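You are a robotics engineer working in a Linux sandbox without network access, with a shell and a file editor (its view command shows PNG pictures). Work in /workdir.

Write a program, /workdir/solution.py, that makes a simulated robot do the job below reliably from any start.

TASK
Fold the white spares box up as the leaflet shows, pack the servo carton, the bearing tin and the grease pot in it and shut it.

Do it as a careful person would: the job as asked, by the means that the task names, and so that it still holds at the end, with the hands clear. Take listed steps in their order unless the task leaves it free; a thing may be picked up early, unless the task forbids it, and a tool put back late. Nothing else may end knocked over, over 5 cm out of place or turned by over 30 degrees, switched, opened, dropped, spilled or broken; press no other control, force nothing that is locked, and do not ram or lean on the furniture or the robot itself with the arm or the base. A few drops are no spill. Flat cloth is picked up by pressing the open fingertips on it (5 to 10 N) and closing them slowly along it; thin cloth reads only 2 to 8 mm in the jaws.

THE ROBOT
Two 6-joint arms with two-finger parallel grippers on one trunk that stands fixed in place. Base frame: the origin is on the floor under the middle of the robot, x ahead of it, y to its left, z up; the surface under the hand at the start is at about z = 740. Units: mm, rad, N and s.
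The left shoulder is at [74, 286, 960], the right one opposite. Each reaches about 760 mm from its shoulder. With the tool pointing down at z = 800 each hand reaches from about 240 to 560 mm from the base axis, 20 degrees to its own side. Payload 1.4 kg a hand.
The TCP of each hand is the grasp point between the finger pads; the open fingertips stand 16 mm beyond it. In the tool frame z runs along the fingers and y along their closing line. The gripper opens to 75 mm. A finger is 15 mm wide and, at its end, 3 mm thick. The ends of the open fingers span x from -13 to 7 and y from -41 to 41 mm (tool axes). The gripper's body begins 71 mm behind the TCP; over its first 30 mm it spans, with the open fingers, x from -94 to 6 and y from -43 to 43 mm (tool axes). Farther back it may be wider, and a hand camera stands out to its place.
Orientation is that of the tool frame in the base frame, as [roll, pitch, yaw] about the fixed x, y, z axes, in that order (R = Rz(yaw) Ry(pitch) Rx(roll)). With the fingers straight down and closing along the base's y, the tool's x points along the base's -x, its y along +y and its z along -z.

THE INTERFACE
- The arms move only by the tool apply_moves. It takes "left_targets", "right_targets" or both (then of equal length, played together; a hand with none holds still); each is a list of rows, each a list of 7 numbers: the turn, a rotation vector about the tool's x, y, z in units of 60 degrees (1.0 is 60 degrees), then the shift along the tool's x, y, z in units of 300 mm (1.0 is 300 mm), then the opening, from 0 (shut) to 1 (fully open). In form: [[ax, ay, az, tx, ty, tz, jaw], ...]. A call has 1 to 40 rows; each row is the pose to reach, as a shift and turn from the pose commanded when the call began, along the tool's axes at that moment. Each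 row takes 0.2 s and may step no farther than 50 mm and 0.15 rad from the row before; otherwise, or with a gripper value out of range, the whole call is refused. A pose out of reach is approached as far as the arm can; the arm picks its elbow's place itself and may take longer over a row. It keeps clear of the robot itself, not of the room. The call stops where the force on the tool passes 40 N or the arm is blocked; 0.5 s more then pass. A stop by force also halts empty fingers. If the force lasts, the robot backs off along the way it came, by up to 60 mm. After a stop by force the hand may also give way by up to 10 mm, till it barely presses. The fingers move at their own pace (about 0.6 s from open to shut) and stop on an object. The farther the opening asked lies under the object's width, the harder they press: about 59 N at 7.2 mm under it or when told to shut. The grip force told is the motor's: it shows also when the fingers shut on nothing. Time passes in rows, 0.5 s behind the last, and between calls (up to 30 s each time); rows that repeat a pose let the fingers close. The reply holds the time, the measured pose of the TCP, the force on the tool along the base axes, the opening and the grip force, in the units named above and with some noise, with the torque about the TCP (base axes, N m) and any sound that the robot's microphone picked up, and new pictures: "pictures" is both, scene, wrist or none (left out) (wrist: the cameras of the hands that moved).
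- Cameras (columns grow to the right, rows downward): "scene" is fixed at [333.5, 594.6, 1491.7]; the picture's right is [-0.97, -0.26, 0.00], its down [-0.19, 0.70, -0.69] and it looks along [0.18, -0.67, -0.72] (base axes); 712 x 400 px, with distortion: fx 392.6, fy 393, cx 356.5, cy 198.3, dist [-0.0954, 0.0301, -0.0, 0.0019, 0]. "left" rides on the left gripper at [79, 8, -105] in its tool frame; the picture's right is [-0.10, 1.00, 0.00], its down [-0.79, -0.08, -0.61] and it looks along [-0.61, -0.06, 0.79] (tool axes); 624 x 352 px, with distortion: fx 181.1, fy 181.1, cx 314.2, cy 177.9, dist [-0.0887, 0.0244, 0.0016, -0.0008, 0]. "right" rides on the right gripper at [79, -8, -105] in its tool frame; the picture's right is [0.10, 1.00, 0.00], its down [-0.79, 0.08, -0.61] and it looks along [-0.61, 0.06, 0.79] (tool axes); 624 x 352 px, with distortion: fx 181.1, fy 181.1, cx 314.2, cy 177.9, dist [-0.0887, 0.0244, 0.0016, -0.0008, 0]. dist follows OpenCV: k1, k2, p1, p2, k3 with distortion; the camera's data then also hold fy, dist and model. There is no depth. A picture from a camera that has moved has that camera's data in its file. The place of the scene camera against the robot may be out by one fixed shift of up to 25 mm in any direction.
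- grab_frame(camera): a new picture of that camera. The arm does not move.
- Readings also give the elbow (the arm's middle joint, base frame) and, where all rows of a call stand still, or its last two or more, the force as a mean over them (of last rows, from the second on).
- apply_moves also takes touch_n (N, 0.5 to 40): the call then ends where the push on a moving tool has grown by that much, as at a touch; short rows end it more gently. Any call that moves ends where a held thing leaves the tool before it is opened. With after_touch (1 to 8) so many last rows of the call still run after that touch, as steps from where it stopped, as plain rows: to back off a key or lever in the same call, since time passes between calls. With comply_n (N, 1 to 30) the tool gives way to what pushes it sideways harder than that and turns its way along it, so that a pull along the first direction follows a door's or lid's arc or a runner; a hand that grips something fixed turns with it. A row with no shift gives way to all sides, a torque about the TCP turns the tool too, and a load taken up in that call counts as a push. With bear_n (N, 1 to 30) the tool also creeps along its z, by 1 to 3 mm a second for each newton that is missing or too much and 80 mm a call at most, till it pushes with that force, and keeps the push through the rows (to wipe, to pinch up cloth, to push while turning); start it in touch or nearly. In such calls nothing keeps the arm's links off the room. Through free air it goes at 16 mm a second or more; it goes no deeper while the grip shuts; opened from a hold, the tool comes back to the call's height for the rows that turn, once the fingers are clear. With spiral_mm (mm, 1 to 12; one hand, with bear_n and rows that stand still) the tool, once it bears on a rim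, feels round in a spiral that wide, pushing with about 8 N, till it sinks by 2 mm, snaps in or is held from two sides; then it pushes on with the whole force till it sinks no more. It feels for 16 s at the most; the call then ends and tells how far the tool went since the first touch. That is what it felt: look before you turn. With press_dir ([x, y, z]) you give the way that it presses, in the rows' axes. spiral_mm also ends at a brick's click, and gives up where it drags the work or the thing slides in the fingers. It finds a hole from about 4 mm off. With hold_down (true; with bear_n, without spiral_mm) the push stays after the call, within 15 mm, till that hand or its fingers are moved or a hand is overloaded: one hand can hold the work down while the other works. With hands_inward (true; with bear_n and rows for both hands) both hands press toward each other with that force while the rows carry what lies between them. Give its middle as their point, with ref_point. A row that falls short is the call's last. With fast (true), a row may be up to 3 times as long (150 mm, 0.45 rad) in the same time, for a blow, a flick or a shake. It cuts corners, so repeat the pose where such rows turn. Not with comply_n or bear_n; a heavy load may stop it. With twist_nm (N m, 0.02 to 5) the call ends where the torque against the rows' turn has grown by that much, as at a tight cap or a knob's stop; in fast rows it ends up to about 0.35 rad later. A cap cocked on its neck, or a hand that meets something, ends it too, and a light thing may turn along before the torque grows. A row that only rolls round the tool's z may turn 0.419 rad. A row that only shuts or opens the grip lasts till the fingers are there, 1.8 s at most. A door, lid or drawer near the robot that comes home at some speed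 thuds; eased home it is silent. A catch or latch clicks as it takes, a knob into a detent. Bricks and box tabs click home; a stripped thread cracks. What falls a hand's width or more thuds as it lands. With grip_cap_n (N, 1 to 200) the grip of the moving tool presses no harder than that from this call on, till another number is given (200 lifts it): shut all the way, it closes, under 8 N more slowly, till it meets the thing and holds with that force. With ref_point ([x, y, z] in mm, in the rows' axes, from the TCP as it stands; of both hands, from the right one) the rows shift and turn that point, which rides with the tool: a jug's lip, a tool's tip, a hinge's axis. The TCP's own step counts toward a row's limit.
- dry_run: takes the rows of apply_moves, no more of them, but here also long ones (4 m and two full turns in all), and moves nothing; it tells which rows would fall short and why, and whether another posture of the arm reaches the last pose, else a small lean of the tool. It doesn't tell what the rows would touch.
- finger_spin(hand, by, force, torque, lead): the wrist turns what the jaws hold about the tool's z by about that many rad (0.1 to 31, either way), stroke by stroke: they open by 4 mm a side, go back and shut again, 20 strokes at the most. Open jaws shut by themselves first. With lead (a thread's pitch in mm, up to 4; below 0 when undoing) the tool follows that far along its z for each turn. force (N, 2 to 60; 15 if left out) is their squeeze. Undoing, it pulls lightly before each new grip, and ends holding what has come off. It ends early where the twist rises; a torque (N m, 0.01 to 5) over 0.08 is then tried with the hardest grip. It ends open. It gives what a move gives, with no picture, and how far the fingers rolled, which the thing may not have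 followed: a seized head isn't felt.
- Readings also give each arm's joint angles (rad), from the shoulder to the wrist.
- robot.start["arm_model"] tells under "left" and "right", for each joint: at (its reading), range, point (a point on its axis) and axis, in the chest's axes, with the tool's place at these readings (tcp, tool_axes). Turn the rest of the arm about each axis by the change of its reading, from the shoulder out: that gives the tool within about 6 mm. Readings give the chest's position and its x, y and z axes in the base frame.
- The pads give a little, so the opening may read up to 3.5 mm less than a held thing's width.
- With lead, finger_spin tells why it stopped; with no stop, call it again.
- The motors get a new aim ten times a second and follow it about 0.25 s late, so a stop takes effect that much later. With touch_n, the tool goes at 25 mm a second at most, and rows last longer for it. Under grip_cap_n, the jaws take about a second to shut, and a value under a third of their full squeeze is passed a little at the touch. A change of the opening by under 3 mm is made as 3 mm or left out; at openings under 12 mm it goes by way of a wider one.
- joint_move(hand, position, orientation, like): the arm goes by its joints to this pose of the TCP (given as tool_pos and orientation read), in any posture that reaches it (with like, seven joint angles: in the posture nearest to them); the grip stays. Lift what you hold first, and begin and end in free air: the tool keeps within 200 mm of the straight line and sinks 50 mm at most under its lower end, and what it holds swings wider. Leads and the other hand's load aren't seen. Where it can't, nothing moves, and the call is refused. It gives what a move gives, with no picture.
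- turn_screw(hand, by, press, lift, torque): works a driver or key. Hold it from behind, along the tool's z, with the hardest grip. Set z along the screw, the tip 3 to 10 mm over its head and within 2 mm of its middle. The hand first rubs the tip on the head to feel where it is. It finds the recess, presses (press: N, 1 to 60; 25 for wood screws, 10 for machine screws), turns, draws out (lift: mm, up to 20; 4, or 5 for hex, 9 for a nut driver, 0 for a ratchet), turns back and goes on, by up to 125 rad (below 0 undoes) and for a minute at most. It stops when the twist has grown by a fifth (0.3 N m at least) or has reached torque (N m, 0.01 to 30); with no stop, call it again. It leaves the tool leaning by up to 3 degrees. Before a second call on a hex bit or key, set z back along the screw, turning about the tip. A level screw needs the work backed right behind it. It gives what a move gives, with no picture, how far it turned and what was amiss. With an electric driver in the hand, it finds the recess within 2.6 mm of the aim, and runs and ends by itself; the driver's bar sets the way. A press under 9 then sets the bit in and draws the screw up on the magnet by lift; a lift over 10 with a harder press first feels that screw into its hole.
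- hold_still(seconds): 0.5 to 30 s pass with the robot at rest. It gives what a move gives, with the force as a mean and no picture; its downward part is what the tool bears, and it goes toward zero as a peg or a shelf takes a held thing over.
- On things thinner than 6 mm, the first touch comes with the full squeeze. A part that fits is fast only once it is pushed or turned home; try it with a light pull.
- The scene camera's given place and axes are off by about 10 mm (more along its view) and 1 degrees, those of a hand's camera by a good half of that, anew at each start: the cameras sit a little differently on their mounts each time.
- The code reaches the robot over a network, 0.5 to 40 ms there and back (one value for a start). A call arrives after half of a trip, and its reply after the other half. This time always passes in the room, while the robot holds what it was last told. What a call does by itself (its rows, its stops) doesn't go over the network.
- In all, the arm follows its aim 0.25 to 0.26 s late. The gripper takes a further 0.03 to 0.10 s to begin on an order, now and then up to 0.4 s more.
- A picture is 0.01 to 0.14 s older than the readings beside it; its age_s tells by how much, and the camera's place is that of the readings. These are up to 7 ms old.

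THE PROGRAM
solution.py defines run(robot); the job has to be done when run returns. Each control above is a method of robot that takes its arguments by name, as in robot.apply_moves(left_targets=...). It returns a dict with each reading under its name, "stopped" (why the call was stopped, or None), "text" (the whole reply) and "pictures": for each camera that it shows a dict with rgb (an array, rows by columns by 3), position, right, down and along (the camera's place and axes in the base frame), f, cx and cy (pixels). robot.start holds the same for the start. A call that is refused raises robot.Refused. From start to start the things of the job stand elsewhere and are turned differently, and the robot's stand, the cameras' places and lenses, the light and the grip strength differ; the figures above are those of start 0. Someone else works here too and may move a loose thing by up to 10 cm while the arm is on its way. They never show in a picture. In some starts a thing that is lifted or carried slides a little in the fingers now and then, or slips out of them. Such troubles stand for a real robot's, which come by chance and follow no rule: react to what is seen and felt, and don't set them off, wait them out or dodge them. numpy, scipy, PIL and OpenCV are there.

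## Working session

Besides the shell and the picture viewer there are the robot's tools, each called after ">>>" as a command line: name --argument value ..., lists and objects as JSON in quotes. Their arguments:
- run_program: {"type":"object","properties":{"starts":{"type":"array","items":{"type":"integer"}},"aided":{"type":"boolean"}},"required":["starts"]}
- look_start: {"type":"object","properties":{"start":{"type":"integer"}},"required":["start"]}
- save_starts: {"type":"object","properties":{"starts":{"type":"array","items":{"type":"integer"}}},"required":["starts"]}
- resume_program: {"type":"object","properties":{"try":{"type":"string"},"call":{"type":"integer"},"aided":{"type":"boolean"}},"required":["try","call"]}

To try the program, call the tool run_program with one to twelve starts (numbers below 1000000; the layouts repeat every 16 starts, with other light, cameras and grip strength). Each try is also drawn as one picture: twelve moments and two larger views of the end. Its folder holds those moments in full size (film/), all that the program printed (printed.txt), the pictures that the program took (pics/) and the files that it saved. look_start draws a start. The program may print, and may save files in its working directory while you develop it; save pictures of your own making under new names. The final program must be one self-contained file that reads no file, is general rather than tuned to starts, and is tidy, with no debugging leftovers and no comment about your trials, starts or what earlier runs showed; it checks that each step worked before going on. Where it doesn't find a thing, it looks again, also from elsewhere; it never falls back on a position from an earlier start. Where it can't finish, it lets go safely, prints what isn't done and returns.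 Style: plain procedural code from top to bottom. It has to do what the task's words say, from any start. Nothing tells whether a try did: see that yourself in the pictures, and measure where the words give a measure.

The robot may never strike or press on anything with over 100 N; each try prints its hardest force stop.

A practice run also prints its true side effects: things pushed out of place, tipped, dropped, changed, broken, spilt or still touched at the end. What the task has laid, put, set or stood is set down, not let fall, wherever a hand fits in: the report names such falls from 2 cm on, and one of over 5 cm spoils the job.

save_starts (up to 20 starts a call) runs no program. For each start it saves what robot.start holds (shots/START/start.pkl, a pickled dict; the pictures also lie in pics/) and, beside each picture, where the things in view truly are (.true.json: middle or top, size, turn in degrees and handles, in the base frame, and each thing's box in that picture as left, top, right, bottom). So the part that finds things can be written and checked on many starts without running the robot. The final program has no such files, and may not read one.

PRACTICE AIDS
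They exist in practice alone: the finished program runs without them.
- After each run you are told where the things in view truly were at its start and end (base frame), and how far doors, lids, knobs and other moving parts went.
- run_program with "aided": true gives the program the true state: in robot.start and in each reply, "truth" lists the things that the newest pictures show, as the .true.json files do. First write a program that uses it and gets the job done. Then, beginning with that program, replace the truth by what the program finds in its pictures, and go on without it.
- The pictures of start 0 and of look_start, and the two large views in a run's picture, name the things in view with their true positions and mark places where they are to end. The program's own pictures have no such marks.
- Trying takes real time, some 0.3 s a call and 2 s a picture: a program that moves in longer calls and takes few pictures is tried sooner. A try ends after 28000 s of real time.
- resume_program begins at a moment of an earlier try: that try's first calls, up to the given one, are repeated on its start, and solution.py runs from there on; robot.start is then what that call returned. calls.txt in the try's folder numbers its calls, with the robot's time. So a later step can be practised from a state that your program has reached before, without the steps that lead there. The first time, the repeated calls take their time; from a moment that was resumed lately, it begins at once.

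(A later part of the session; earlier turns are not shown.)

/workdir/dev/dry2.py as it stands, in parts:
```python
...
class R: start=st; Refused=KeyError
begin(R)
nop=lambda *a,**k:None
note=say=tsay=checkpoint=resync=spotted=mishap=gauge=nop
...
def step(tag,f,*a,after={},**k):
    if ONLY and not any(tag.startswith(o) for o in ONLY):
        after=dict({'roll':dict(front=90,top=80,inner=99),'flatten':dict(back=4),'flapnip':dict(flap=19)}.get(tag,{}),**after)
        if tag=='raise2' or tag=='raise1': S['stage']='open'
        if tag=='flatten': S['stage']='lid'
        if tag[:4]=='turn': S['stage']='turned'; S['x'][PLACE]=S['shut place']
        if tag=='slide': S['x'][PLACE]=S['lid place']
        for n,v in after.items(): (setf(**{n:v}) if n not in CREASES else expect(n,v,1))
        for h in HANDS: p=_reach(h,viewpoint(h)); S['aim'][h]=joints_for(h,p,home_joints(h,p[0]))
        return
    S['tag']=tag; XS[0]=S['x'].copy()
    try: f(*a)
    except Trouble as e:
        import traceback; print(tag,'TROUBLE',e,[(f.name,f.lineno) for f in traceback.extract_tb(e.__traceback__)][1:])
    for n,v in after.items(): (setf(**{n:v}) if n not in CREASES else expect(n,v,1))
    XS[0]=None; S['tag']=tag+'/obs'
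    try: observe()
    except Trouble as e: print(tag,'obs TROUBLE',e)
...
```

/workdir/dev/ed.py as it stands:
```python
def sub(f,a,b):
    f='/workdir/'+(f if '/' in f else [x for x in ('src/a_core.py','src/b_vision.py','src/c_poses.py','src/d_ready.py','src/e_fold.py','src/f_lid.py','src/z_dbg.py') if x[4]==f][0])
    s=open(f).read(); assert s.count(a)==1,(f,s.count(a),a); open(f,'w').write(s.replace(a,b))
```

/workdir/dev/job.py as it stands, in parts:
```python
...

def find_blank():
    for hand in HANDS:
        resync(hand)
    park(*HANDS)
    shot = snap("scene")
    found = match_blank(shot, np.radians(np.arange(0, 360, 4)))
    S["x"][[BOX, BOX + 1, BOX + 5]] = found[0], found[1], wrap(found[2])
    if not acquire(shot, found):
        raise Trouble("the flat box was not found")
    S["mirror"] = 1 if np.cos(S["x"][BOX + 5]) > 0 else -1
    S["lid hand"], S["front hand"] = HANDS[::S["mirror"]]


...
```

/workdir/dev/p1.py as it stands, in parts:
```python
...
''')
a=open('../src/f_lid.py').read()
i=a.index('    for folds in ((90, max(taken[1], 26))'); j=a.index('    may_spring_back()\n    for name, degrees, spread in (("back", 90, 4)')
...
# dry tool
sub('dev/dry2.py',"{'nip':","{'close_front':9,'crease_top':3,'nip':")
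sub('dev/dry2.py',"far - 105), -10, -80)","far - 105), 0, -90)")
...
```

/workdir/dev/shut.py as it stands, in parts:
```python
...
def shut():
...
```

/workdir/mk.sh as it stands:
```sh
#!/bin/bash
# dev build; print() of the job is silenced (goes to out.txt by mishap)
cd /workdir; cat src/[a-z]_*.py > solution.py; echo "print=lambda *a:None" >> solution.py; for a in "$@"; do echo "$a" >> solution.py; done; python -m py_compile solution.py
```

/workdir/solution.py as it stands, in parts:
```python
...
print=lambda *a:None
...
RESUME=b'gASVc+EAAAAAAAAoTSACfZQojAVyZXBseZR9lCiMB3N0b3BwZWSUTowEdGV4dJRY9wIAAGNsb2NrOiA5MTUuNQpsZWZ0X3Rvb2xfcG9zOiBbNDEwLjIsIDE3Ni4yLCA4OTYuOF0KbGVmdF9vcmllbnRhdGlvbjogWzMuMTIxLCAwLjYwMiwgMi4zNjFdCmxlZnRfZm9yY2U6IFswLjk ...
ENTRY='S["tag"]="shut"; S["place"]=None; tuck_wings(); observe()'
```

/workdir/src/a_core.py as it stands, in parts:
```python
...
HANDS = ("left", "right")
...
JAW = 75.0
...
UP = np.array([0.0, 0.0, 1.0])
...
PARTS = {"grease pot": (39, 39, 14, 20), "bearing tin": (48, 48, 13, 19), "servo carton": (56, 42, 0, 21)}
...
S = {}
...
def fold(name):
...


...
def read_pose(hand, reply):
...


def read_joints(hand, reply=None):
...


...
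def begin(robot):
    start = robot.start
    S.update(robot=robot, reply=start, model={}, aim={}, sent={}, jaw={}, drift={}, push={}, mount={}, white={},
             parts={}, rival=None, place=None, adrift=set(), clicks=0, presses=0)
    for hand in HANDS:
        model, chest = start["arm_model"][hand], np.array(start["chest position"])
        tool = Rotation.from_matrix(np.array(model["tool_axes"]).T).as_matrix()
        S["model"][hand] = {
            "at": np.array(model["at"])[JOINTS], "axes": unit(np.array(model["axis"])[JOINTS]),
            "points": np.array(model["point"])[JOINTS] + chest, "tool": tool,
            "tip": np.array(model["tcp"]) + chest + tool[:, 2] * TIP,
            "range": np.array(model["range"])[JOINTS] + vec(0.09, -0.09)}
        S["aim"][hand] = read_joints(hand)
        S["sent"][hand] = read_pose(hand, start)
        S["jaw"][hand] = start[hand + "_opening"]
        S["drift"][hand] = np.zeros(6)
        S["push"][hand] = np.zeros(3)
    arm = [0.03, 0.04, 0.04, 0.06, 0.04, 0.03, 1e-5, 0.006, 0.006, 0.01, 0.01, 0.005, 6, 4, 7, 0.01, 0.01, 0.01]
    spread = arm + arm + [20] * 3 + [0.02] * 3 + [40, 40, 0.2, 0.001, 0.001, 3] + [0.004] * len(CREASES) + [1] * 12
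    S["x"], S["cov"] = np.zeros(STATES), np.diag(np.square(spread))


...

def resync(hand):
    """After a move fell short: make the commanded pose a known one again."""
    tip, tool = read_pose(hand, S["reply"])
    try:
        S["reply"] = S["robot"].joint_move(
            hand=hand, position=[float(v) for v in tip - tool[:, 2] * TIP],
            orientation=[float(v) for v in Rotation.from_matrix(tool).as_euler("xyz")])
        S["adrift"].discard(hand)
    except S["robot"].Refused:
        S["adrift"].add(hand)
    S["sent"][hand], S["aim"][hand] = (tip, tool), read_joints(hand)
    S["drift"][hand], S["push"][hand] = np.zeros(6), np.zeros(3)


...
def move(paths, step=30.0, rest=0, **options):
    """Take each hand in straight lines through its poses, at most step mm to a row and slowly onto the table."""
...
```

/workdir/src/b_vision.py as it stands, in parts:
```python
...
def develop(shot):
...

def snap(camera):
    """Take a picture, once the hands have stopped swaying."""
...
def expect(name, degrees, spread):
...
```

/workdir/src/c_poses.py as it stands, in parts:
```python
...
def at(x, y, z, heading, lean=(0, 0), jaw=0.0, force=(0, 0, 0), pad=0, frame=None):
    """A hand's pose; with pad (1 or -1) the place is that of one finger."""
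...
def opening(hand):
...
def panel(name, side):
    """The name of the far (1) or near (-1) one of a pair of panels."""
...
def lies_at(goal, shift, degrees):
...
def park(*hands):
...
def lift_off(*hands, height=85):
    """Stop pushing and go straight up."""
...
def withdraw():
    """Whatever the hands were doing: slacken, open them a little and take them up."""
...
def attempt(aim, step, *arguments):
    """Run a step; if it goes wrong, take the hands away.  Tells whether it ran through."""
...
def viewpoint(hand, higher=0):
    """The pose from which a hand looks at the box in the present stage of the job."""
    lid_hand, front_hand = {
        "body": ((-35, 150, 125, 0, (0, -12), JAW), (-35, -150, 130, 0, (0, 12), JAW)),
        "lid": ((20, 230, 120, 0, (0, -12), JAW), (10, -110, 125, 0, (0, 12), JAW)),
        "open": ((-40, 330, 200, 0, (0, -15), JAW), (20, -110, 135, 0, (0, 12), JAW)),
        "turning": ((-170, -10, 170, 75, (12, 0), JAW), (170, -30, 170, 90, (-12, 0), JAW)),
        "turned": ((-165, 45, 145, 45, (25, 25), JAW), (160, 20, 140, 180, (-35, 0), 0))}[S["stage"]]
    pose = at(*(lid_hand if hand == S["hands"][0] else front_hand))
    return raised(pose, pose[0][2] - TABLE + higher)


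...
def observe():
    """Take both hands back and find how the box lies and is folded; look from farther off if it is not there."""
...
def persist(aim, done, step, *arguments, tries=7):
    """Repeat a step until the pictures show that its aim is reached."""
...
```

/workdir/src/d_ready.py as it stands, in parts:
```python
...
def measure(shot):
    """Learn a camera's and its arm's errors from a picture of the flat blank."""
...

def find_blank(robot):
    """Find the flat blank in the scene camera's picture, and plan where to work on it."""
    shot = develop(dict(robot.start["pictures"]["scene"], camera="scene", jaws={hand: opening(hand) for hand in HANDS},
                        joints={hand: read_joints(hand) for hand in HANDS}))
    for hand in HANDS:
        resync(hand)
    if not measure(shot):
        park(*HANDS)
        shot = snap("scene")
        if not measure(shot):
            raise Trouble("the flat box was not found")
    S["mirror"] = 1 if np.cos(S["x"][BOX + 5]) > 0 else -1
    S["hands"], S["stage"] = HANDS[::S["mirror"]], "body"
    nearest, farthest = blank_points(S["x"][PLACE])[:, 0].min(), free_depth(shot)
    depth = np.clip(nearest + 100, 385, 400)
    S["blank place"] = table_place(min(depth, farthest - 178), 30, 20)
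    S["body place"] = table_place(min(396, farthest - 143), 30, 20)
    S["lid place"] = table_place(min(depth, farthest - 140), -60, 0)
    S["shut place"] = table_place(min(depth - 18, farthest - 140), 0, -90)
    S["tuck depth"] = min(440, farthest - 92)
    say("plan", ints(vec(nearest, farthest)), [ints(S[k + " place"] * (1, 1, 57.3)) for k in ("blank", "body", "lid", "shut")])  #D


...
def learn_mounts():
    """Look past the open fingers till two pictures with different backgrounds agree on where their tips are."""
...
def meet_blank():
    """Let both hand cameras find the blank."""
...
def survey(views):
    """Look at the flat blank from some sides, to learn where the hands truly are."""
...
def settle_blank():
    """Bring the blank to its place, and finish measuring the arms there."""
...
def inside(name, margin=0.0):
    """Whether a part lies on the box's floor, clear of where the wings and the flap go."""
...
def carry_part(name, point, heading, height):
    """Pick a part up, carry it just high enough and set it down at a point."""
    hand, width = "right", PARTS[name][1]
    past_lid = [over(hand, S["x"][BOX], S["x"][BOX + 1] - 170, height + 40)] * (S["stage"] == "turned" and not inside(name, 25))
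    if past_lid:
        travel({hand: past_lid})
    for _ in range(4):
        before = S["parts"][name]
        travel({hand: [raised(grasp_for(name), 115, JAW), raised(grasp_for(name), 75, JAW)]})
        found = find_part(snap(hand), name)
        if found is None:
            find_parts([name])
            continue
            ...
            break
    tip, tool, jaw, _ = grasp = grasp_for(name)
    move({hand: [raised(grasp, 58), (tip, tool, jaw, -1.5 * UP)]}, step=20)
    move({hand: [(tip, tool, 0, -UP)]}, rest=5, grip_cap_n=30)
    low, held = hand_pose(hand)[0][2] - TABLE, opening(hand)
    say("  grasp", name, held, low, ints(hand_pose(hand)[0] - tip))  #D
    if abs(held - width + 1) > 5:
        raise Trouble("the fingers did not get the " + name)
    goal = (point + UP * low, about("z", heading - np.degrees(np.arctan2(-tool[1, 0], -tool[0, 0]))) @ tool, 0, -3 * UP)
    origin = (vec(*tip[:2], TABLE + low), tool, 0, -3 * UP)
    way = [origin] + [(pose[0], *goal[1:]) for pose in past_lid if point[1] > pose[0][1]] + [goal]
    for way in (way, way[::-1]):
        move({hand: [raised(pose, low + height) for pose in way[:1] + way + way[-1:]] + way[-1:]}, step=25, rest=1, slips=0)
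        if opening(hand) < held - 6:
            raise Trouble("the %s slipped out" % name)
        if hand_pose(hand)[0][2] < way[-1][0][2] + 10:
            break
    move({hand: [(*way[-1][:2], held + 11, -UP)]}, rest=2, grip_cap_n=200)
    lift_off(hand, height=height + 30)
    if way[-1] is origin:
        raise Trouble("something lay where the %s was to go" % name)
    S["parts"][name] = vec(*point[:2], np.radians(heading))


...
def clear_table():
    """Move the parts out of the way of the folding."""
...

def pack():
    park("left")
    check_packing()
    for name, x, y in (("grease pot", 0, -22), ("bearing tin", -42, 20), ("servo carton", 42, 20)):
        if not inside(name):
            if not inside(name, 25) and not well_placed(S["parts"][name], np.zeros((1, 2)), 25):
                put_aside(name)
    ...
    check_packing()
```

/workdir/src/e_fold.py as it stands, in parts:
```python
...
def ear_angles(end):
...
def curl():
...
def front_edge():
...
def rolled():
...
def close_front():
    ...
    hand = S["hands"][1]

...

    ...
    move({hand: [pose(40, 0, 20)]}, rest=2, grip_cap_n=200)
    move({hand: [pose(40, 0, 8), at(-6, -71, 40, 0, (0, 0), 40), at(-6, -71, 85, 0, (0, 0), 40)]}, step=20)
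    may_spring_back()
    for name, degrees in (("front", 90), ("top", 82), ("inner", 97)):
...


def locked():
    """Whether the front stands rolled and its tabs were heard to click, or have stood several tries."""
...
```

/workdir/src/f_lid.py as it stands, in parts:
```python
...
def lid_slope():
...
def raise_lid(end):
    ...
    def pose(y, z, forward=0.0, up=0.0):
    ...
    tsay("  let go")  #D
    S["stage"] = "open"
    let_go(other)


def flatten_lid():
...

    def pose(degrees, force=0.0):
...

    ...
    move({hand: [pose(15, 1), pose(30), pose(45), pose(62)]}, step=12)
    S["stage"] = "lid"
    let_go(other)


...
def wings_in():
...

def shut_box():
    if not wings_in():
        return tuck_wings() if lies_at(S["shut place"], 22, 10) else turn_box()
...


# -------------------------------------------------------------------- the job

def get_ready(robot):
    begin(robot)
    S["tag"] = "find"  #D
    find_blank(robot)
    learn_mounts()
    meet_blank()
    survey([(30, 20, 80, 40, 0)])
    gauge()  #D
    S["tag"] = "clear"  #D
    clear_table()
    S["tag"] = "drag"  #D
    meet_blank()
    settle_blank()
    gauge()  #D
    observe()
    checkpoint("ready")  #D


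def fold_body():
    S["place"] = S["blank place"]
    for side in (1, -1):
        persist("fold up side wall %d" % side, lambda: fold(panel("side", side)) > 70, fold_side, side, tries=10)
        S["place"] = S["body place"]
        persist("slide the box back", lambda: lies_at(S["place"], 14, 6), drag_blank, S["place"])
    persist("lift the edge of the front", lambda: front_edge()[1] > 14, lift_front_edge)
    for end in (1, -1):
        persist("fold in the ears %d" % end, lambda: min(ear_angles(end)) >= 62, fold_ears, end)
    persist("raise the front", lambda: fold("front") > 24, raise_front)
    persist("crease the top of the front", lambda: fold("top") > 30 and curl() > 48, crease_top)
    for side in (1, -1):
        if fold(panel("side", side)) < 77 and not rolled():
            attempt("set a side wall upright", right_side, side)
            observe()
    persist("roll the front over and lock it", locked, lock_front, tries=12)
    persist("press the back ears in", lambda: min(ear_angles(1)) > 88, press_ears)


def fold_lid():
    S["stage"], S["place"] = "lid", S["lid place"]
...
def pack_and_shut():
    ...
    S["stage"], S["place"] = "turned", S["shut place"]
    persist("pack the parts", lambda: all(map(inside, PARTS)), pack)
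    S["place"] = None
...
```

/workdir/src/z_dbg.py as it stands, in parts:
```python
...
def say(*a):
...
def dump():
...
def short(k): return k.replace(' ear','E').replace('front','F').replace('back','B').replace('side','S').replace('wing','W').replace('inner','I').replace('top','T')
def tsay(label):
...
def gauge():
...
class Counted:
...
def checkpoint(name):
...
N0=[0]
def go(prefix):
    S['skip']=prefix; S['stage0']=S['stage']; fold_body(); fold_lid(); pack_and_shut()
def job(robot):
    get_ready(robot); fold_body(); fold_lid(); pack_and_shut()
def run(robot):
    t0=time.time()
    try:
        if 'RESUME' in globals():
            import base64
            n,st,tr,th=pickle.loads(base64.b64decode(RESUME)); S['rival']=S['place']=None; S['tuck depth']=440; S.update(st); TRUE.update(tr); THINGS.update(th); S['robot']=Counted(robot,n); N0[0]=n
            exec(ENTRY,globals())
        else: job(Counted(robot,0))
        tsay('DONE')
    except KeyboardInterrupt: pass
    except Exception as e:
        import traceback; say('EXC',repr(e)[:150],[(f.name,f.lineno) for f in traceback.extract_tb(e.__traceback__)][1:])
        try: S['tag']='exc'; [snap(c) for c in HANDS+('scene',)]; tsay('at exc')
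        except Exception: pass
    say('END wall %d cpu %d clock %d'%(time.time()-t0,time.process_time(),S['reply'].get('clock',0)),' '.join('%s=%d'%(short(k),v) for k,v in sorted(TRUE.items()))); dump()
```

```bash
cd /workdir/dev; python - <<'E'
from ed import sub
sub('e','''    move({hand: [pose(40, 0, 8), at(-6, -71, 40, 0, (0, 0), 40), at(-6, -71, 85, 0, (0, 0), 40)]}, step=20)
''','''    move({hand: [pose(40, 0, 8)] + [at(-6, -71, z, 0, (0, 0), JAW) for z in (18, 19, 20, 40, 85)]}, step=20)
''')
sub('a','parts={}, rival=None','parts={}, fallen=set(), rival=None')
sub('d','''    hand, width = "right", PARTS[name][1]
''','''    hand, width = "right", PARTS[name][1]
    S["fallen"].discard(name)
''')
sub('d','''    goal = (point + UP * low,''','''    S["fallen"].add(name)
    goal = (point + UP * low,''')
sub('d','''    lift_off(hand, height=height + 30)
''','''    S["fallen"].discard(name)
    lift_off(hand, height=height + 30)
''')
sub('d','''def pack():
    park("left")''','''def packed(name):
    """Whether a part is in the box and was set down there, not dropped."""
    return inside(name) and name not in S["fallen"]


def pack():
    park("left")''')
sub('d','''        if not inside(name):
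            if not inside(name, 25)''','''        if not packed(name):
            if not inside(name, 25)''')
sub('f','all(map(inside, PARTS))','all(map(packed, PARTS))')
s=open('../src/f_lid.py').read()
i=s.index('# -------------------------------------------------------------------- the job')
s=s[:i]+'''# -------------------------------------------------------------------- the job

def get_ready():
    S["tag"] = "find"  #D
    find_blank()
    learn_mounts()
    meet_blank()
    survey([(30, 20, 80, 40, 0)])
    gauge()  #D
    S["tag"] = "clear"  #D
    clear_table()
    S["tag"] = "drag"  #D
    meet_blank()
    settle_blank()
    gauge()  #D
    observe()
    checkpoint("ready")  #D


def fold_body():
    S["place"] = S["blank place"] if fold(panel("side", 1)) < 70 else S["body place"]
    for side in (1, -1):
        persist("fold up side wall %d" % side, lambda: fold(panel("side", side)) > 70, fold_side, side, tries=10)
        S["place"] = S["body place"]
        persist("slide the box back", lambda: rolled() or lies_at(S["place"], 14, 6), drag_blank, S["place"])
    persist("lift the edge of the front", lambda: rolled() or front_edge()[1] > 14, lift_front_edge)
    for end in (1, -1):
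        persist("fold in the ears %d" % end, lambda: min(ear_angles(end)) >= 62, fold_ears, end)
    persist("raise the front", lambda: fold("front") > 24, raise_front)
    persist("crease the top of the front", lambda: fold("top") > 30 and curl() > 48, crease_top)
    for side in (1, -1):
        if fold(panel("side", side)) < 77 and not rolled():
            attempt("set a side wall upright", right_side, side)
            observe()
    persist("roll the front over and lock it", locked, lock_front, tries=12)
    persist("press the back ears in", lambda: min(ear_angles(1)) > 88, press_ears)


def fold_lid():
    S["stage"], S["place"] = "lid", S["lid place"]
    persist("slide the box over", lambda: lies_at(S["place"], 20, 6), slide_box, S["place"])
    if fold("flap") < 15:
        persist("raise the back wall", lambda: fold("back") > 27, raise_lid, 112)
    if fold("flap") <= 88:
        persist("lay the lid down", lambda: fold("back") < 12, flatten_lid)
    persist("fold the flap", lambda: fold("flap") > 88, fold_flap, tries=10)
    persist("raise the lid", lambda: fold("back") > 32, raise_lid, 120)


def pack_box():
    S["place"] = None
    persist("turn the box", lambda: lies_at(S["shut place"], 14, 6), turn_box)
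    S["stage"], S["place"] = "turned", S["shut place"]
    persist("pack the parts", lambda: all(map(packed, PARTS)), pack)


def shut_box():
    S["place"] = None
    persist("shut the lid", lambda: wings_in() and lid_slope() > 174, work_on_lid, tries=13)
    park(*HANDS)


def look_afresh():
    """Doubt every fold that nothing holds in place, and look again."""
    free = ["back", "lid"] * (S["stage"] != "body") + ["side-", "side+", "front"] * (not locked())
    for name in free + ["back ear-", "back ear+"]:
        expect(name, fold(name), 16)
    observe()


def run(robot):
    jobs = [("lay the flat box ready", get_ready), ("fold the walls", fold_body), ("fold the lid", fold_lid),
            ("pack the parts", pack_box), ("shut the box", shut_box)]
    begin(robot)
    try:
        while jobs:
            aim, job = jobs[0]
            if not attempt(aim, job):
                if job is not get_ready:
                    look_afresh()
                job()
            jobs.pop(0)
        print("The box is folded, packed and shut.")
    except Exception as trouble:
        fatal(trouble)  #D
        withdraw()
        print("Gave up: %s.  Not done: %s." % (trouble, ", ".join(aim for aim, _ in jobs)))
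'''
s=s.replace('''def shut_box():
    if not wings_in():''','''def work_on_lid():
    if not wings_in():''')
open('../src/f_lid.py','w').write(s)
sub('d','''def find_blank(robot):
    """Find the flat blank in the scene camera's picture, and plan where to work on it."""
    shot = develop(dict(robot.start["pictures"]["scene"], camera="scene", jaws={hand: opening(hand) for hand in HANDS},
                        joints={hand: read_joints(hand) for hand in HANDS}))
    for hand in HANDS:
        resync(hand)
    if not measure(shot):''','''def find_blank():
    """Find the flat blank in the scene camera's picture, and plan where to work on it."""
    shot = snap("scene")
    if not measure(shot):''')
sub('a','''    arm = [0.03,''','''        resync(hand)
    arm = [0.03,''')
s=open('../src/z_dbg.py').read()
i=s.index('def go(prefix)')
s=s[:i]+'''def go(prefix):
    S['skip']=prefix; S['stage0']=S['stage']; fold_body(); fold_lid(); pack_box(); shut_box()
def fatal(e):
    import traceback; say('EXC',repr(e)[:150],[(f.name,f.lineno) for f in traceback.extract_tb(e.__traceback__)][1:])
    try: S['tag']='exc'; [snap(c) for c in HANDS+('scene',)]; tsay('at exc')
    except Exception: pass
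job=run
def run(robot):
    t0=time.time()
    try:
        if 'RESUME' in globals():
            import base64
            n,st,tr,th=pickle.loads(base64.b64decode(RESUME)); S['fallen']=set(); S.update(st); TRUE.update(tr); THINGS.update(th); S['robot']=Counted(robot,n); N0[0]=n
            exec(ENTRY,globals())
        else: job(Counted(robot,0))
        tsay('DONE')
    except KeyboardInterrupt: pass
    except Exception as e: fatal(e)
    say('END wall %d cpu %d clock %d'%(time.time()-t0,time.process_time(),S['reply'].get('clock',0)),' '.join('%s=%d'%(short(k),v) for k,v in sorted(TRUE.items()))); dump()
'''
open('../src/z_dbg.py','w').write(s)
E
sed -n '/^def begin/,/^# ---/p' ../src/a_core.py; grep -n "S\[\"white\"\]" ../src/*.py
```

```text
def begin(robot):
    start = robot.start
    S.update(robot=robot, reply=start, model={}, aim={}, sent={}, jaw={}, drift={}, push={}, mount={}, white={},
             parts={}, fallen=set(), rival=None, place=None, adrift=set(), clicks=0, presses=0)
    for hand in HANDS:
        model, chest = start["arm_model"][hand], np.array(start["chest position"])
        tool = Rotation.from_matrix(np.array(model["tool_axes"]).T).as_matrix()
        S["model"][hand] = {
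            "at": np.array(model["at"])[JOINTS], "axes": unit(np.array(model["axis"])[JOINTS]),
            "points": np.array(model["point"])[JOINTS] + chest, "tool": tool,
            "tip": np.array(model["tcp"]) + chest + tool[:, 2] * TIP,
            "range": np.array(model["range"])[JOINTS] + vec(0.09, -0.09)}
        S["aim"][hand] = read_joints(hand)
        S["sent"][hand] = read_pose(hand, start)
        S["jaw"][hand] = start[hand + "_opening"]
        S["drift"][hand] = np.zeros(6)
        S["push"][hand] = np.zeros(3)
        resync(hand)
    arm = [0.03, 0.04, 0.04, 0.06, 0.04, 0.03, 1e-5, 0.006, 0.006, 0.01, 0.01, 0.005, 6, 4, 7, 0.01, 0.01, 0.01]
    spread = arm + arm + [20] * 3 + [0.02] * 3 + [40, 40, 0.2, 0.001, 0.001, 3] + [0.004] * len(CREASES) + [1] * 12
    S["x"], S["cov"] = np.zeros(STATES), np.diag(np.square(spread))


# ------------------------------------------------------------------ motion
../src/b_vision.py:395:    S["white"][shot["camera"]] = np.median(colours, 0) / 200
../src/b_vision.py:400:    red, green, blue = np.moveaxis(np.log(shot["smooth"] / S["white"][shot["camera"]] + 12), -1, 0)
../src/d_ready.py:7:    fresh = shot["camera"] not in S["white"]
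../src/d_ready.py:12:            start[PLACE] = find_box(shot, range(-44, 45, 4) if S["white"] else range(-180, 180, 4))
```

```bash
cd /workdir/dev; python - <<'E'
from ed import sub
sub('a','''        S["aim"][hand] = read_joints(hand)
        S["sent"][hand] = read_pose(hand, start)
        S["jaw"][hand] = start[hand + "_opening"]
        S["drift"][hand] = np.zeros(6)
        S["push"][hand] = np.zeros(3)
        resync(hand)
''','''        S["jaw"][hand] = start[hand + "_opening"]
        resync(hand)
''')
sub('a','''    """After a move fell short: make the commanded pose a known one again."""''','''    """Make the commanded pose a known one: that which the hand has now."""''')
sub('c','''    lid_hand, front_hand = {''','''    stage = "open" if S["stage"] == "lid" and fold("back") > 20 else S["stage"]
    lid_hand, front_hand = {''')
sub('c','(-35, 0), 0))}[S["stage"]]','(-35, 0), 0))}[stage]')
sub('f','''    S["stage"] = "open"
''','')
sub('f','''    S["stage"] = "lid"
    let_go''','''    let_go''')
sub('dev/dry2.py','''begin(R)
nop=lambda *a,**k:None''','''def resync(h): S['sent'][h],S['aim'][h],S['drift'][h],S['push'][h]=read_pose(h,st),read_joints(h),np.zeros(6),np.zeros(3)
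begin(R)
nop=lambda *a,**k:None''')
sub('dev/dry2.py',"        if tag=='raise2' or tag=='raise1': S['stage']='open'\n","")
E
grep -n '"open"' ../src/*.py; python dry2.py 1 700 250 | grep -E "=|TROU" | cut -c1-250
```

```text
../src/c_poses.py:161:    stage = "open" if S["stage"] == "lid" and fold("back") > 20 else S["stage"]
../src/c_poses.py:165:        "open": ((-40, 330, 200, 0, (0, -15), JAW), (20, -110, 135, 0, (0, 12), JAW)),
side1        30s lean=-5(l@bend_over:55<fold_side:91)
nip-1        16s beam=21(C:rbox)
side-1       29s beam=24(C:rbox)
ears1        36s arms=34(fback/body@fold_ear:122<fold_ears:141) beam=27(C:lbox)
ears-1       38s arms=35(body/fback@fold_ear:122<fold_ears:141) l:back ear+=-4(fback@hold:132<fold_ears:138) lean=-5(r@fold_ear:111<fold_ears:141)
drag          9s lean=-1(r@drag_blank:107<chain:124)
drag/obs      2s lean=-1(r@observe:29<chain:124) joint=7(r4@observe:29<chain:124)
drag2         9s lean=-1(r@lift_off:92<drag_blank:111)
fcrease      21s r:tab+=-5(fback@crease_top:220<chain:125) r:inner=-9(fback@crease_top:220<chain:125)
right1       13s l:back ear+=0(fback@hold:132<right_side:244) lean=-23(r@right_side:249<chain:126)
right-1      14s l:back ear+=-6(fback@hold:132<right_side:244)
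roll         35s l:back ear+=-3(fback@hold:132<roll_front:269) r:inner=-15(fback@steer:146<roll_front:284) r:tab+=-8(fback@close_front:301<roll_front:290)
pears        40s arms=36(fback/body@press_ears:375<chain:127)
flatten      21s l:flap=-30(cyl@flatten_lid:62<chain:129) l:lid=-19(cyl@flatten_lid:61<chain:129) l:wing+=-8(body@flatten_lid:61<chain:129)
turn/obs      3s lean=-3(r@observe:29<chain:131)
tuck         45s arms=41(fback/j5@lift_by_wing:123<tuck_wings:157) lean=-9(l@hook:115<lift_by_wing:119)
tuck2        43s arms=39(C:j5/j5#3/4@lift_off:92<let_go:98)
push         22s l:lid=-10(fback@push_lid:224<chain:131) l:flap=-14(fback@push_lid:224<chain:131) l~lid=-1(finger@push_lid:223<chain:131) l~flap=-1(tip@push_lid:223<chain:131) l:wing+=0(fback@push_lid:224<chain:131)
```

```bash
cd /workdir; ./mk.sh
```

```text
(no output)
```

>>> run_program --starts '[33,34,35,36,37,38,39,41,43,44,45,47]' --aided true

```text
start 33: the program ran to its end; ended at 1029 s after 619 calls; force stops 0; side effects: none; picture: runs/070_start33/film.png
truly, at the start (base frame, mm): white spares box middle [431.0, 132.0, 741.0], turned 1.0 degrees; servo carton middle [405.0, -156.0, 750.0], turned 145.0 degrees; white spares box inside top [431.0, 134.0, 743.0], turned 1.0 degrees; bearing tin middle [570.0, -155.0, 749.0], turned 97.0 degrees; grease pot middle [615.0, -75.0, 750.0], turned -112.0 degrees; white spares box left side middle [314.0, 129.0, 741.0], turned to -0.0 degrees (shut 90.0, open 0.0); white spares box left back ear middle [311.0, 228.0, 741.0], turned to 0.0 degrees (shut 90.0, open 0.0); white spares box left front ear middle [316.0, 29.0, 741.0], turned to -0.0 degrees (shut 90.0, open 0.0); white spares box back wall middle [428.0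, 232.0, 741.0], turned to -0.0 degrees (shut 90.0, open 0.0); white spares box front wall middle [433.0, 32.0, 741.0], turned to -0.0 degrees (shut 90.0, open 0.0); white spares box left lid wing middle [319.0, 327.0, 741.0], turned to 0.0 degrees (shut 90.0, open 0.0); white spares box inner wall middle [435.0, -25.0, 741.0], turned to -0.0 degrees (shut 90.0, open 0.0); white spares box wall top middle [434.0, 3.0, 741.0], turned to -0.0 degrees (shut 90.0, open 0.0); white spares box lid middle [426.0, 326.0, 741.0], turned to -0.0 degrees (shut 90.0, open 0.0); white spares box right side middle [548.0, 135.0, 741.0], turned to 0.0 degrees (shut 90.0, open 0.0); white spares box right back ear middle [545.0, 234.0, 741.0], turned to 0.0 degrees (shut 90.0, open 0.0)
truly, at the end (base frame, mm): white spares box middle [445.0, 4.0, 741.0], turned -90.0 degrees; white spares box right side middle [445.0, -88.0, 767.0], turned to 90.1 degrees (shut 90.0, open 0.0); white spares box left side middle [445.0, 95.0, 767.0], turned to 90.1 degrees (shut 90.0, open 0.0); white spares box wall top middle [374.0, 4.0, 793.0], turned to 80.7 degrees (shut 90.0, open 0.0); white spares box front wall middle [370.0, 4.0, 767.0], turned to 89.5 degrees (shut 90.0, open 0.0); white spares box inner wall middle [378.0, 4.0, 768.0], turned to 98.4 degrees (shut 90.0, open 0.0); white spares box lid middle [449.0, 4.0, 789.0], turned to 92.4 degrees (shut 90.0, open 0.0); white spares box back wall middle [519.0, 4.0, 767.0], turned to 90.8 degrees (shut 90.0, open 0.0)
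truly, parts that move: white spares box left side turns from 90 (shut) to 0 (open) degrees: -0 at the start, -0 to 137 on the way, 90.1 at the end; white spares box left back ear turns from 90 (shut) to 0 (open) degrees: 0 at the start, -4.9 to 172 on the way, 99.7 at the end; white spares box left front ear turns from 90 (shut) to 0 (open) degrees: -0 at the start, -5 to 145.3 on the way, 89.6 at the end; white spares box back wall turns from 90 (shut) to 0 (open) degrees: -0 at the start, -0.2 to 90.8 on the way, 90.8 at the end; white spares box front wall turns from 90 (shut) to 0 (open) degrees: -0 at the start, -0.3 to 90.9 on the way, 89.5 at the end; white spares box left lid wing turns from 90 (shut) to 0 (open) degrees: 0 at the start, 0 to 91.1 on the way, 88 at the end; white spares box inner wall turns from 90 (shut) to 0 (open) degrees: -0 at the start, -0 to 108.6 on the way, 98.4 at the end; white spares box wall top turns from 90 (shut) to 0 (open) degrees: -0 at the start, -0.1 to 92.9 on the way, 80.7 at the end

start 34: the program ran to its end; ended at 984 s after 609 calls; force stops 0; side effects: none; picture: runs/070_start34/film.png
truly, at the start (base frame, mm): white spares box middle [468.0, 12.0, 741.0], turned -21.0 degrees; servo carton middle [484.0, -246.0, 750.0], turned -7.0 degrees; white spares box inside top [468.0, 13.0, 743.0], turned -21.0 degrees; bearing tin middle [387.0, -313.0, 749.0], turned 52.0 degrees; grease pot middle [383.0, -173.0, 750.0], turned -117.0 degrees; white spares box left side middle [358.0, 53.0, 741.0], turned to 0.0 degrees (shut 90.0, open 0.0); white spares box left front ear middle [323.0, -41.0, 741.0], turned to -0.0 degrees (shut 90.0, open 0.0); white spares box left back ear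 middle [393.0, 146.0, 741.0], turned to 0.0 degrees (shut 90.0, open 0.0); white spares box inner wall middle [413.0, -135.0, 741.0], turned to -0.0 degrees (shut 90.0, open 0.0); white spares box wall top middle [423.0, -109.0, 741.0], turned to -0.0 degrees (shut 90.0, open 0.0); white spares box front wall middle [433.0, -82.0, 741.0], turned to -0.0 degrees (shut 90.0, open 0.0); white spares box left lid wing middle [438.0, 234.0, 741.0], turned to 0.0 degrees (shut 90.0, open 0.0); white spares box back wall middle [503.0, 105.0, 741.0], turned to -0.0 degrees (shut 90.0, open 0.0); white spares box right front ear middle [542.0, -123.0, 741.0], turned to -0.0 degrees (shut 90.0, open 0.0); white spares box lid middle [536.0, 194.0, 741.0], turned to 0.0 degrees (shut 90.0, open 0.0); white spares box right side middle [578.0, -29.0, 741.0], turned to 0.0 degrees (shut 90.0, open 0.0)
truly, at the end (base frame, mm): white spares box middle [447.0, -16.0, 741.0], turned -94.0 degrees; white spares box right side middle [440.0, -107.0, 767.0], turned to 89.8 degrees (shut 90.0, open 0.0); white spares box left side middle [453.0, 75.0, 767.0], turned to 89.8 degrees (shut 90.0, open 0.0); white spares box left lid wing middle [455.0, 71.0, 769.0], turned to 88.0 degrees (shut 90.0, open 0.0); white spares box wall top middle [376.0, -11.0, 793.0], turned to 81.5 degrees (shut 90.0, open 0.0); white spares box front wall middle [373.0, -11.0, 767.0], turned to 89.5 degrees (shut 90.0, open 0.0); white spares box inner wall middle [380.0, -11.0, 768.0], turned to 97.6 degrees (shut 90.0, open 0.0); white spares box lid middle [451.0, -16.0, 789.0], turned to 92.5 degrees (shut 90.0, open 0.0); white spares box back wall middle [520.0, -21.0, 767.0], turned to 90.6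 degrees (shut 90.0, open 0.0)
truly, parts that move: white spares box left side turns from 90 (shut) to 0 (open) degrees: 0 at the start, 0 to 137.4 on the way, 89.8 at the end; white spares box left front ear turns from 90 (shut) to 0 (open) degrees: -0 at the start, -5.7 to 144.8 on the way, 89.6 at the end; white spares box left back ear turns from 90 (shut) to 0 (open) degrees: 0 at the start, -5.7 to 172 on the way, 95.5 at the end; white spares box inner wall turns from 90 (shut) to 0 (open) degrees: -0 at the start, -0.2 to 108.6 on the way, 97.6 at the end; white spares box wall top turns from 90 (shut) to 0 (open) degrees: -0 at the start, -0.1 to 97 on the way, 81.5 at the end; white spares box front wall turns from 90 (shut) to 0 (open) degrees: -0 at the start, -1.6 to 91.4 on the way, 89.5 at the end; white spares box left lid wing turns from 90 (shut) to 0 (open) degrees: 0 at the start, -1.1 to 91.6 on the way, 88 at the end; white spares box back wall turns from 90 (shut) to 0 (open) degrees: -0 at the start, -0.2 to 90.7 on the way, 90.6 at the end

start 35: the program ran to its end; ended at 1058 s after 658 calls; force stops 0; side effects: none; picture: runs/070_start35/film.png
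truly, at the start (base frame, mm): white spares box middle [337.0, 188.0, 741.0], turned -174.0 degrees; servo carton middle [273.0, -190.0, 750.0], turned -175.0 degrees; white spares box inside top [337.0, 186.0, 743.0], turned -174.0 degrees; bearing tin middle [467.0, -204.0, 749.0], turned 70.0 degrees; grease pot middle [190.0, -85.0, 750.0], turned 11.0 degrees; white spares box right side middle [220.0, 175.0, 741.0], turned to 0.0 degrees (shut 90.0, open 0.0); white spares box lid flap middle [369.0, -94.0, 741.0], turned to 0.0 degrees (shut 90.0, open 0.0); white spares box back wall middle [348.0, 89.0, 741.0], turned to -0.0 degrees (shut 90.0, open 0.0); white spares box right back ear middle [231.0, 76.0, 741.0], turned to 0.0 degrees (shut 90.0, open 0.0); white spares box front wall middle [325.0, 287.0, 741.0], turned to -0.0 degrees (shut 90.0, open 0.0); white spares box right lid wing middle [253.0, -20.0, 741.0], turned to 0.0 degrees (shut 90.0, open 0.0); white spares box right front ear middle [209.0, 274.0, 741.0], turned to -0.0 degrees (shut 90.0, open 0.0); white spares box wall top middle [322.0, 316.0, 741.0], turned to -0.0 degrees (shut 90.0, open 0.0); white spares box lid middle [358.0, -5.0, 741.0], turned to 0.0 degrees (shut 90.0, open 0.0); white spares box left side middle [453.0, 201.0, 741.0], turned to 0.0 degrees (shut 90.0, open 0.0); white spares box inner wall middle [319.0, 344.0, 741.0], turned to -0.0 degrees (shut 90.0, open 0.0)
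truly, at the end (base frame, mm): white spares box left side middle [429.0, 101.0, 767.0], turned to 89.8 degrees (shut 90.0, open 0.0); white spares box right side middle [426.0, -82.0, 767.0], turned to 89.8 degrees (shut 90.0, open 0.0); white spares box wall top middle [356.0, 11.0, 793.0], turned to 82.1 degrees (shut 90.0, open 0.0); leaflet middle [618.0, 115.0, 873.0], turned -91.0 degrees; white spares box inner wall middle [360.0, 11.0, 768.0], turned to 97.0 degrees (shut 90.0, open 0.0); white spares box front wall middle [353.0, 11.0, 767.0], turned to 89.5 degrees (shut 90.0, open 0.0); white spares box lid middle [432.0, 10.0, 789.0], turned to 92.5 degrees (shut 90.0, open 0.0); taped cardboard box middle [710.0, -320.0, 800.0], turned -94.0 degrees; white spares box back wall middle [501.0, 8.0, 767.0], turned to 90.6 degrees (shut 90.0, open 0.0)
truly, parts that move: white spares box right side turns from 90 (shut) to 0 (open) degrees: 0 at the start, 0 to 139 on the way, 89.8 at the end; white spares box lid flap turns from 90 (shut) to 0 (open) degrees: 0 at the start, 0 to 169.1 on the way, 100.3 at the end; white spares box back wall turns from 90 (shut) to 0 (open) degrees: -0 at the start, -0.2 to 90.6 on the way, 90.6 at the end; white spares box right back ear turns from 90 (shut) to 0 (open) degrees: 0 at the start, -9.1 to 172 on the way, 94.6 at the end; white spares box front wall turns from 90 (shut) to 0 (open) degrees: -0 at the start, -0.8 to 90.5 on the way, 89.5 at the end; white spares box right lid wing turns from 90 (shut) to 0 (open) degrees: 0 at the start, 0 to 91.1 on the way, 87.9 at the end; white spares box right front ear turns from 90 (shut) to 0 (open) degrees: -0 at the start, -9.1 to 147.2 on the way, 89.6 at the end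; white spares box wall top turns from 90 (shut) to 0 (open) degrees: -0 at the start, -0.1 to 98.6 on the way, 82.1 at the end

start 36: the program ran to its end; ended at 1052 s after 639 calls; force stops 0; side effects: none; picture: runs/070_start36/film.png
truly, at the start (base frame, mm): white spares box middle [416.0, 1.0, 741.0], turned -23.0 degrees; servo carton middle [466.0, -213.0, 750.0], turned 54.0 degrees; white spares box inside top [417.0, 2.0, 743.0], turned -23.0 degrees; bearing tin middle [552.0, -212.0, 749.0], turned 73.0 degrees; grease pot middle [347.0, -228.0, 750.0], turned -85.0 degrees; white spares box left side middle [309.0, 47.0, 741.0], turned to 0.0 degrees (shut 90.0, open 0.0); white spares box left front ear middle [269.0, -45.0, 741.0], turned to -0.0 degrees (shut 90.0, open 0.0); white spares box left back ear middle [348.0, 138.0, 741.0], turned to 0.0 degrees (shut 90.0, open 0.0); white spares box front wall middle [377.0, -91.0, 741.0], turned to -0.0 degrees (shut 90.0, open 0.0); white spares box wall top middle [365.0, -117.0, 741.0], turned to -0.0 degrees (shut 90.0, open 0.0); white spares box inner wall middle [354.0, -143.0, 741.0], turned to -0.0 degrees (shut 90.0, open 0.0); white spares box back wall middle [456.0, 92.0, 741.0], turned to -0.0 degrees (shut 90.0, open 0.0); white spares box left lid wing middle [397.0, 224.0, 741.0], turned to 0.0 degrees (shut 90.0, open 0.0); white spares box right side middle [524.0, -46.0, 741.0], turned to 0.0 degrees (shut 90.0, open 0.0); white spares box right front ear middle [484.0, -137.0, 741.0], turned to -0.0 degrees (shut 90.0, open 0.0); white spares box lid middle [493.0, 179.0, 741.0], turned to 0.0 degrees (shut 90.0, open 0.0)
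truly, at the end (base frame, mm): white spares box middle [442.0, -6.0, 741.0], turned -90.0 degrees; white spares box right side middle [442.0, -98.0, 767.0], turned to 89.9 degrees (shut 90.0, open 0.0); white spares box left side middle [442.0, 85.0, 767.0], turned to 89.9 degrees (shut 90.0, open 0.0); white spares box wall top middle [371.0, -6.0, 793.0], turned to 81.9 degrees (shut 90.0, open 0.0); white spares box front wall middle [368.0, -6.0, 767.0], turned to 89.5 degrees (shut 90.0, open 0.0); white spares box inner wall middle [375.0, -6.0, 768.0], turned to 97.2 degrees (shut 90.0, open 0.0); white spares box lid flap middle [383.0, -6.0, 764.0], turned to 101.3 degrees (shut 90.0, open 0.0); white spares box lid middle [446.0, -6.0, 789.0], turned to 92.5 degrees (shut 90.0, open 0.0); white spares box back wall middle [516.0, -6.0, 767.0], turned to 90.7 degrees (shut 90.0, open 0.0)
truly, parts that move: white spares box left side turns from 90 (shut) to 0 (open) degrees: 0 at the start, 0 to 139.1 on the way, 89.9 at the end; white spares box left front ear turns from 90 (shut) to 0 (open) degrees: -0 at the start, -9.4 to 145.2 on the way, 89.6 at the end; white spares box left back ear turns from 90 (shut) to 0 (open) degrees: 0 at the start, -9.4 to 172 on the way, 96.5 at the end; white spares box front wall turns from 90 (shut) to 0 (open) degrees: -0 at the start, -2.3 to 91.4 on the way, 89.5 at the end; white spares box wall top turns from 90 (shut) to 0 (open) degrees: -0 at the start, -2.8 to 96.6 on the way, 81.9 at the end; white spares box inner wall turns from 90 (shut) to 0 (open) degrees: -0 at the start, -0 to 109.3 on the way, 97.2 at the end; white spares box back wall turns from 90 (shut) to 0 (open) degrees: -0 at the start, -0.1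 to 90.7 on the way, 90.7 at the end; white spares box left lid wing turns from 90 (shut) to 0 (open) degrees: 0 at the start, -1.3 to 88 on the way, 88 at the end

start 37: the program ran to its end; ended at 1050 s after 669 calls; force stops 0; side effects: none; picture: runs/070_start37/film.png
truly, at the start (base frame, mm): white spares box middle [463.0, -22.0, 741.0], turned 15.0 degrees; servo carton middle [343.0, -262.0, 750.0], turned -127.0 degrees; white spares box inside top [463.0, -21.0, 743.0], turned 15.0 degrees; bearing tin middle [455.0, -310.0, 749.0], turned 76.0 degrees; grease pot middle [309.0, -180.0, 750.0], turned -172.0 degrees; white spares box left back ear middle [325.0, 44.0, 741.0], turned to 0.0 degrees (shut 90.0, open 0.0); white spares box left side middle [350.0, -52.0, 741.0], turned to 0.0 degrees (shut 90.0, open 0.0); white spares box left lid wing middle [310.0, 141.0, 741.0], turned to 0.0 degrees (shut 90.0, open 0.0); white spares box left front ear middle [376.0, -149.0, 741.0], turned to -0.0 degrees (shut 90.0, open 0.0); white spares box back wall middle [437.0, 74.0, 741.0], turned to -0.0 degrees (shut 90.0, open 0.0); white spares box inner wall middle [504.0, -174.0, 741.0], turned to -0.0 degrees (shut 90.0, open 0.0); white spares box wall top middle [496.0, -147.0, 741.0], turned to -0.0 degrees (shut 90.0, open 0.0); white spares box lid middle [413.0, 165.0, 741.0], turned to 0.0 degrees (shut 90.0, open 0.0); white spares box front wall middle [489.0, -119.0, 741.0], turned to -0.0 degrees (shut 90.0, open 0.0); white spares box lid flap middle [390.0, 252.0, 741.0], turned to 0.0 degrees (shut 90.0, open 0.0); white spares box right back ear middle [551.0, 104.0, 741.0], turned to 0.0 degrees (shut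 90.0, open 0.0)
truly, at the end (base frame, mm): white spares box middle [415.0, -1.0, 741.0], turned -91.0 degrees; white spares box right side middle [413.0, -92.0, 767.0], turned to 90.1 degrees (shut 90.0, open 0.0); white spares box left side middle [418.0, 91.0, 767.0], turned to 90.1 degrees (shut 90.0, open 0.0); white spares box left front ear middle [346.0, 63.0, 767.0], turned to 89.6 degrees (shut 90.0, open 0.0); white spares box wall top middle [344.0, 1.0, 793.0], turned to 81.8 degrees (shut 90.0, open 0.0); white spares box inner wall middle [348.0, 1.0, 768.0], turned to 97.4 degrees (shut 90.0, open 0.0); white spares box front wall middle [341.0, 1.0, 767.0], turned to 89.5 degrees (shut 90.0, open 0.0); white spares box lid flap middle [357.0, 1.0, 764.0], turned to 102.0 degrees (shut 90.0, open 0.0); white spares box lid middle [420.0, -1.0, 789.0], turned to 92.5 degrees (shut 90.0, open 0.0); white spares box back wall middle [489.0, -2.0, 767.0], turned to 90.8 degrees (shut 90.0, open 0.0)
truly, parts that move: white spares box left back ear turns from 90 (shut) to 0 (open) degrees: 0 at the start, -9 to 172 on the way, 99.3 at the end; white spares box left side turns from 90 (shut) to 0 (open) degrees: 0 at the start, 0 to 138.9 on the way, 90.1 at the end; white spares box left lid wing turns from 90 (shut) to 0 (open) degrees: 0 at the start, -0.3 to 94.2 on the way, 88 at the end; white spares box left front ear turns from 90 (shut) to 0 (open) degrees: -0 at the start, -9 to 145.7 on the way, 89.6 at the end; white spares box back wall turns from 90 (shut) to 0 (open) degrees: -0 at the start, -0.2 to 90.8 on the way, 90.8 at the end; white spares box inner wall turns from 90 (shut) to 0 (open) degrees: -0 at the start, -0 to 109.5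 on the way, 97.4 at the end; white spares box wall top turns from 90 (shut) to 0 (open) degrees: -0 at the start, -0.1 to 96.9 on the way, 81.8 at the end; white spares box lid turns from 90 (shut) to 0 (open) degrees: 0 at the start, -0.4 to 92.5 on the way, 92.5 at the end

start 38: the program ran to its end; ended at 1082 s after 661 calls; force stops 1, the hardest at 40 N; side effects: none; picture: runs/070_start38/film.png
truly, at the start (base frame, mm): white spares box middle [469.0, 227.0, 741.0], turned 27.0 degrees; servo carton middle [378.0, -34.0, 750.0], turned 97.0 degrees; white spares box inside top [469.0, 229.0, 743.0], turned 27.0 degrees; bearing tin middle [579.0, -124.0, 749.0], turned -90.0 degrees; grease pot middle [514.0, -204.0, 750.0], turned -162.0 degrees; white spares box left side middle [365.0, 175.0, 741.0], turned to 0.0 degrees (shut 90.0, open 0.0); white spares box left back ear middle [320.0, 264.0, 741.0], turned to 0.0 degrees (shut 90.0, open 0.0); white spares box left front ear middle [410.0, 85.0, 741.0], turned to -0.0 degrees (shut 90.0, open 0.0); white spares box left lid wing middle [286.0, 356.0, 741.0], turned to 0.0 degrees (shut 90.0, open 0.0); white spares box back wall middle [425.0, 316.0, 741.0], turned to -0.0 degrees (shut 90.0, open 0.0); white spares box front wall middle [514.0, 138.0, 741.0], turned to -0.0 degrees (shut 90.0, open 0.0); white spares box wall top middle [527.0, 112.0, 741.0], turned to -0.0 degrees (shut 90.0, open 0.0); white spares box inner wall middle [540.0, 87.0, 741.0], turned to -0.0 degrees (shut 90.0, open 0.0); white spares box lid middle [382.0, 401.0, 741.0], turned to 0.0 degrees (shut 90.0, open 0.0); white spares box right side middle [574.0, 280.0, 741.0], turned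 to 0.0 degrees (shut 90.0, open 0.0); white spares box right back ear middle [529.0, 368.0, 741.0], turned to 0.0 degrees (shut 90.0, open 0.0)
truly, at the end (base frame, mm): white spares box middle [433.0, -4.0, 741.0], turned -92.0 degrees; white spares box right side middle [429.0, -95.0, 767.0], turned to 89.9 degrees (shut 90.0, open 0.0); white spares box right lid wing middle [432.0, -91.0, 769.0], turned to 88.0 degrees (shut 90.0, open 0.0); white spares box left side middle [436.0, 88.0, 767.0], turned to 89.9 degrees (shut 90.0, open 0.0); white spares box wall top middle [362.0, -1.0, 793.0], turned to 82.6 degrees (shut 90.0, open 0.0); white spares box front wall middle [358.0, -1.0, 767.0], turned to 89.5 degrees (shut 90.0, open 0.0); white spares box inner wall middle [366.0, -1.0, 768.0], turned to 96.6 degrees (shut 90.0, open 0.0); white spares box lid middle [437.0, -4.0, 789.0], turned to 92.6 degrees (shut 90.0, open 0.0); white spares box back wall middle [506.0, -7.0, 767.0], turned to 90.6 degrees (shut 90.0, open 0.0)
truly, parts that move: white spares box left side turns from 90 (shut) to 0 (open) degrees: 0 at the start, 0 to 138.3 on the way, 89.9 at the end; white spares box left back ear turns from 90 (shut) to 0 (open) degrees: 0 at the start, -7.6 to 172 on the way, 95.5 at the end; white spares box left front ear turns from 90 (shut) to 0 (open) degrees: -0 at the start, -7.6 to 146.1 on the way, 89.6 at the end; white spares box left lid wing turns from 90 (shut) to 0 (open) degrees: 0 at the start, 0 to 90.8 on the way, 88 at the end; white spares box back wall turns from 90 (shut) to 0 (open) degrees: -0 at the start, -0.1 to 90.6 on the way, 90.6 at the end; white spares box front wall turns from 90 (shut) to 0 (open) degrees: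 -0 at the start, -0.2 to 90.5 on the way, 89.5 at the end; white spares box wall top turns from 90 (shut) to 0 (open) degrees: -0 at the start, -0.1 to 101.9 on the way, 82.6 at the end; white spares box inner wall turns from 90 (shut) to 0 (open) degrees: -0 at the start, -0.9 to 107.9 on the way, 96.6 at the end

start 39: the program ran to its end; ended at 1096 s after 682 calls; force stops 2, the hardest at 40 N; side effects: none; picture: runs/070_start39/film.png
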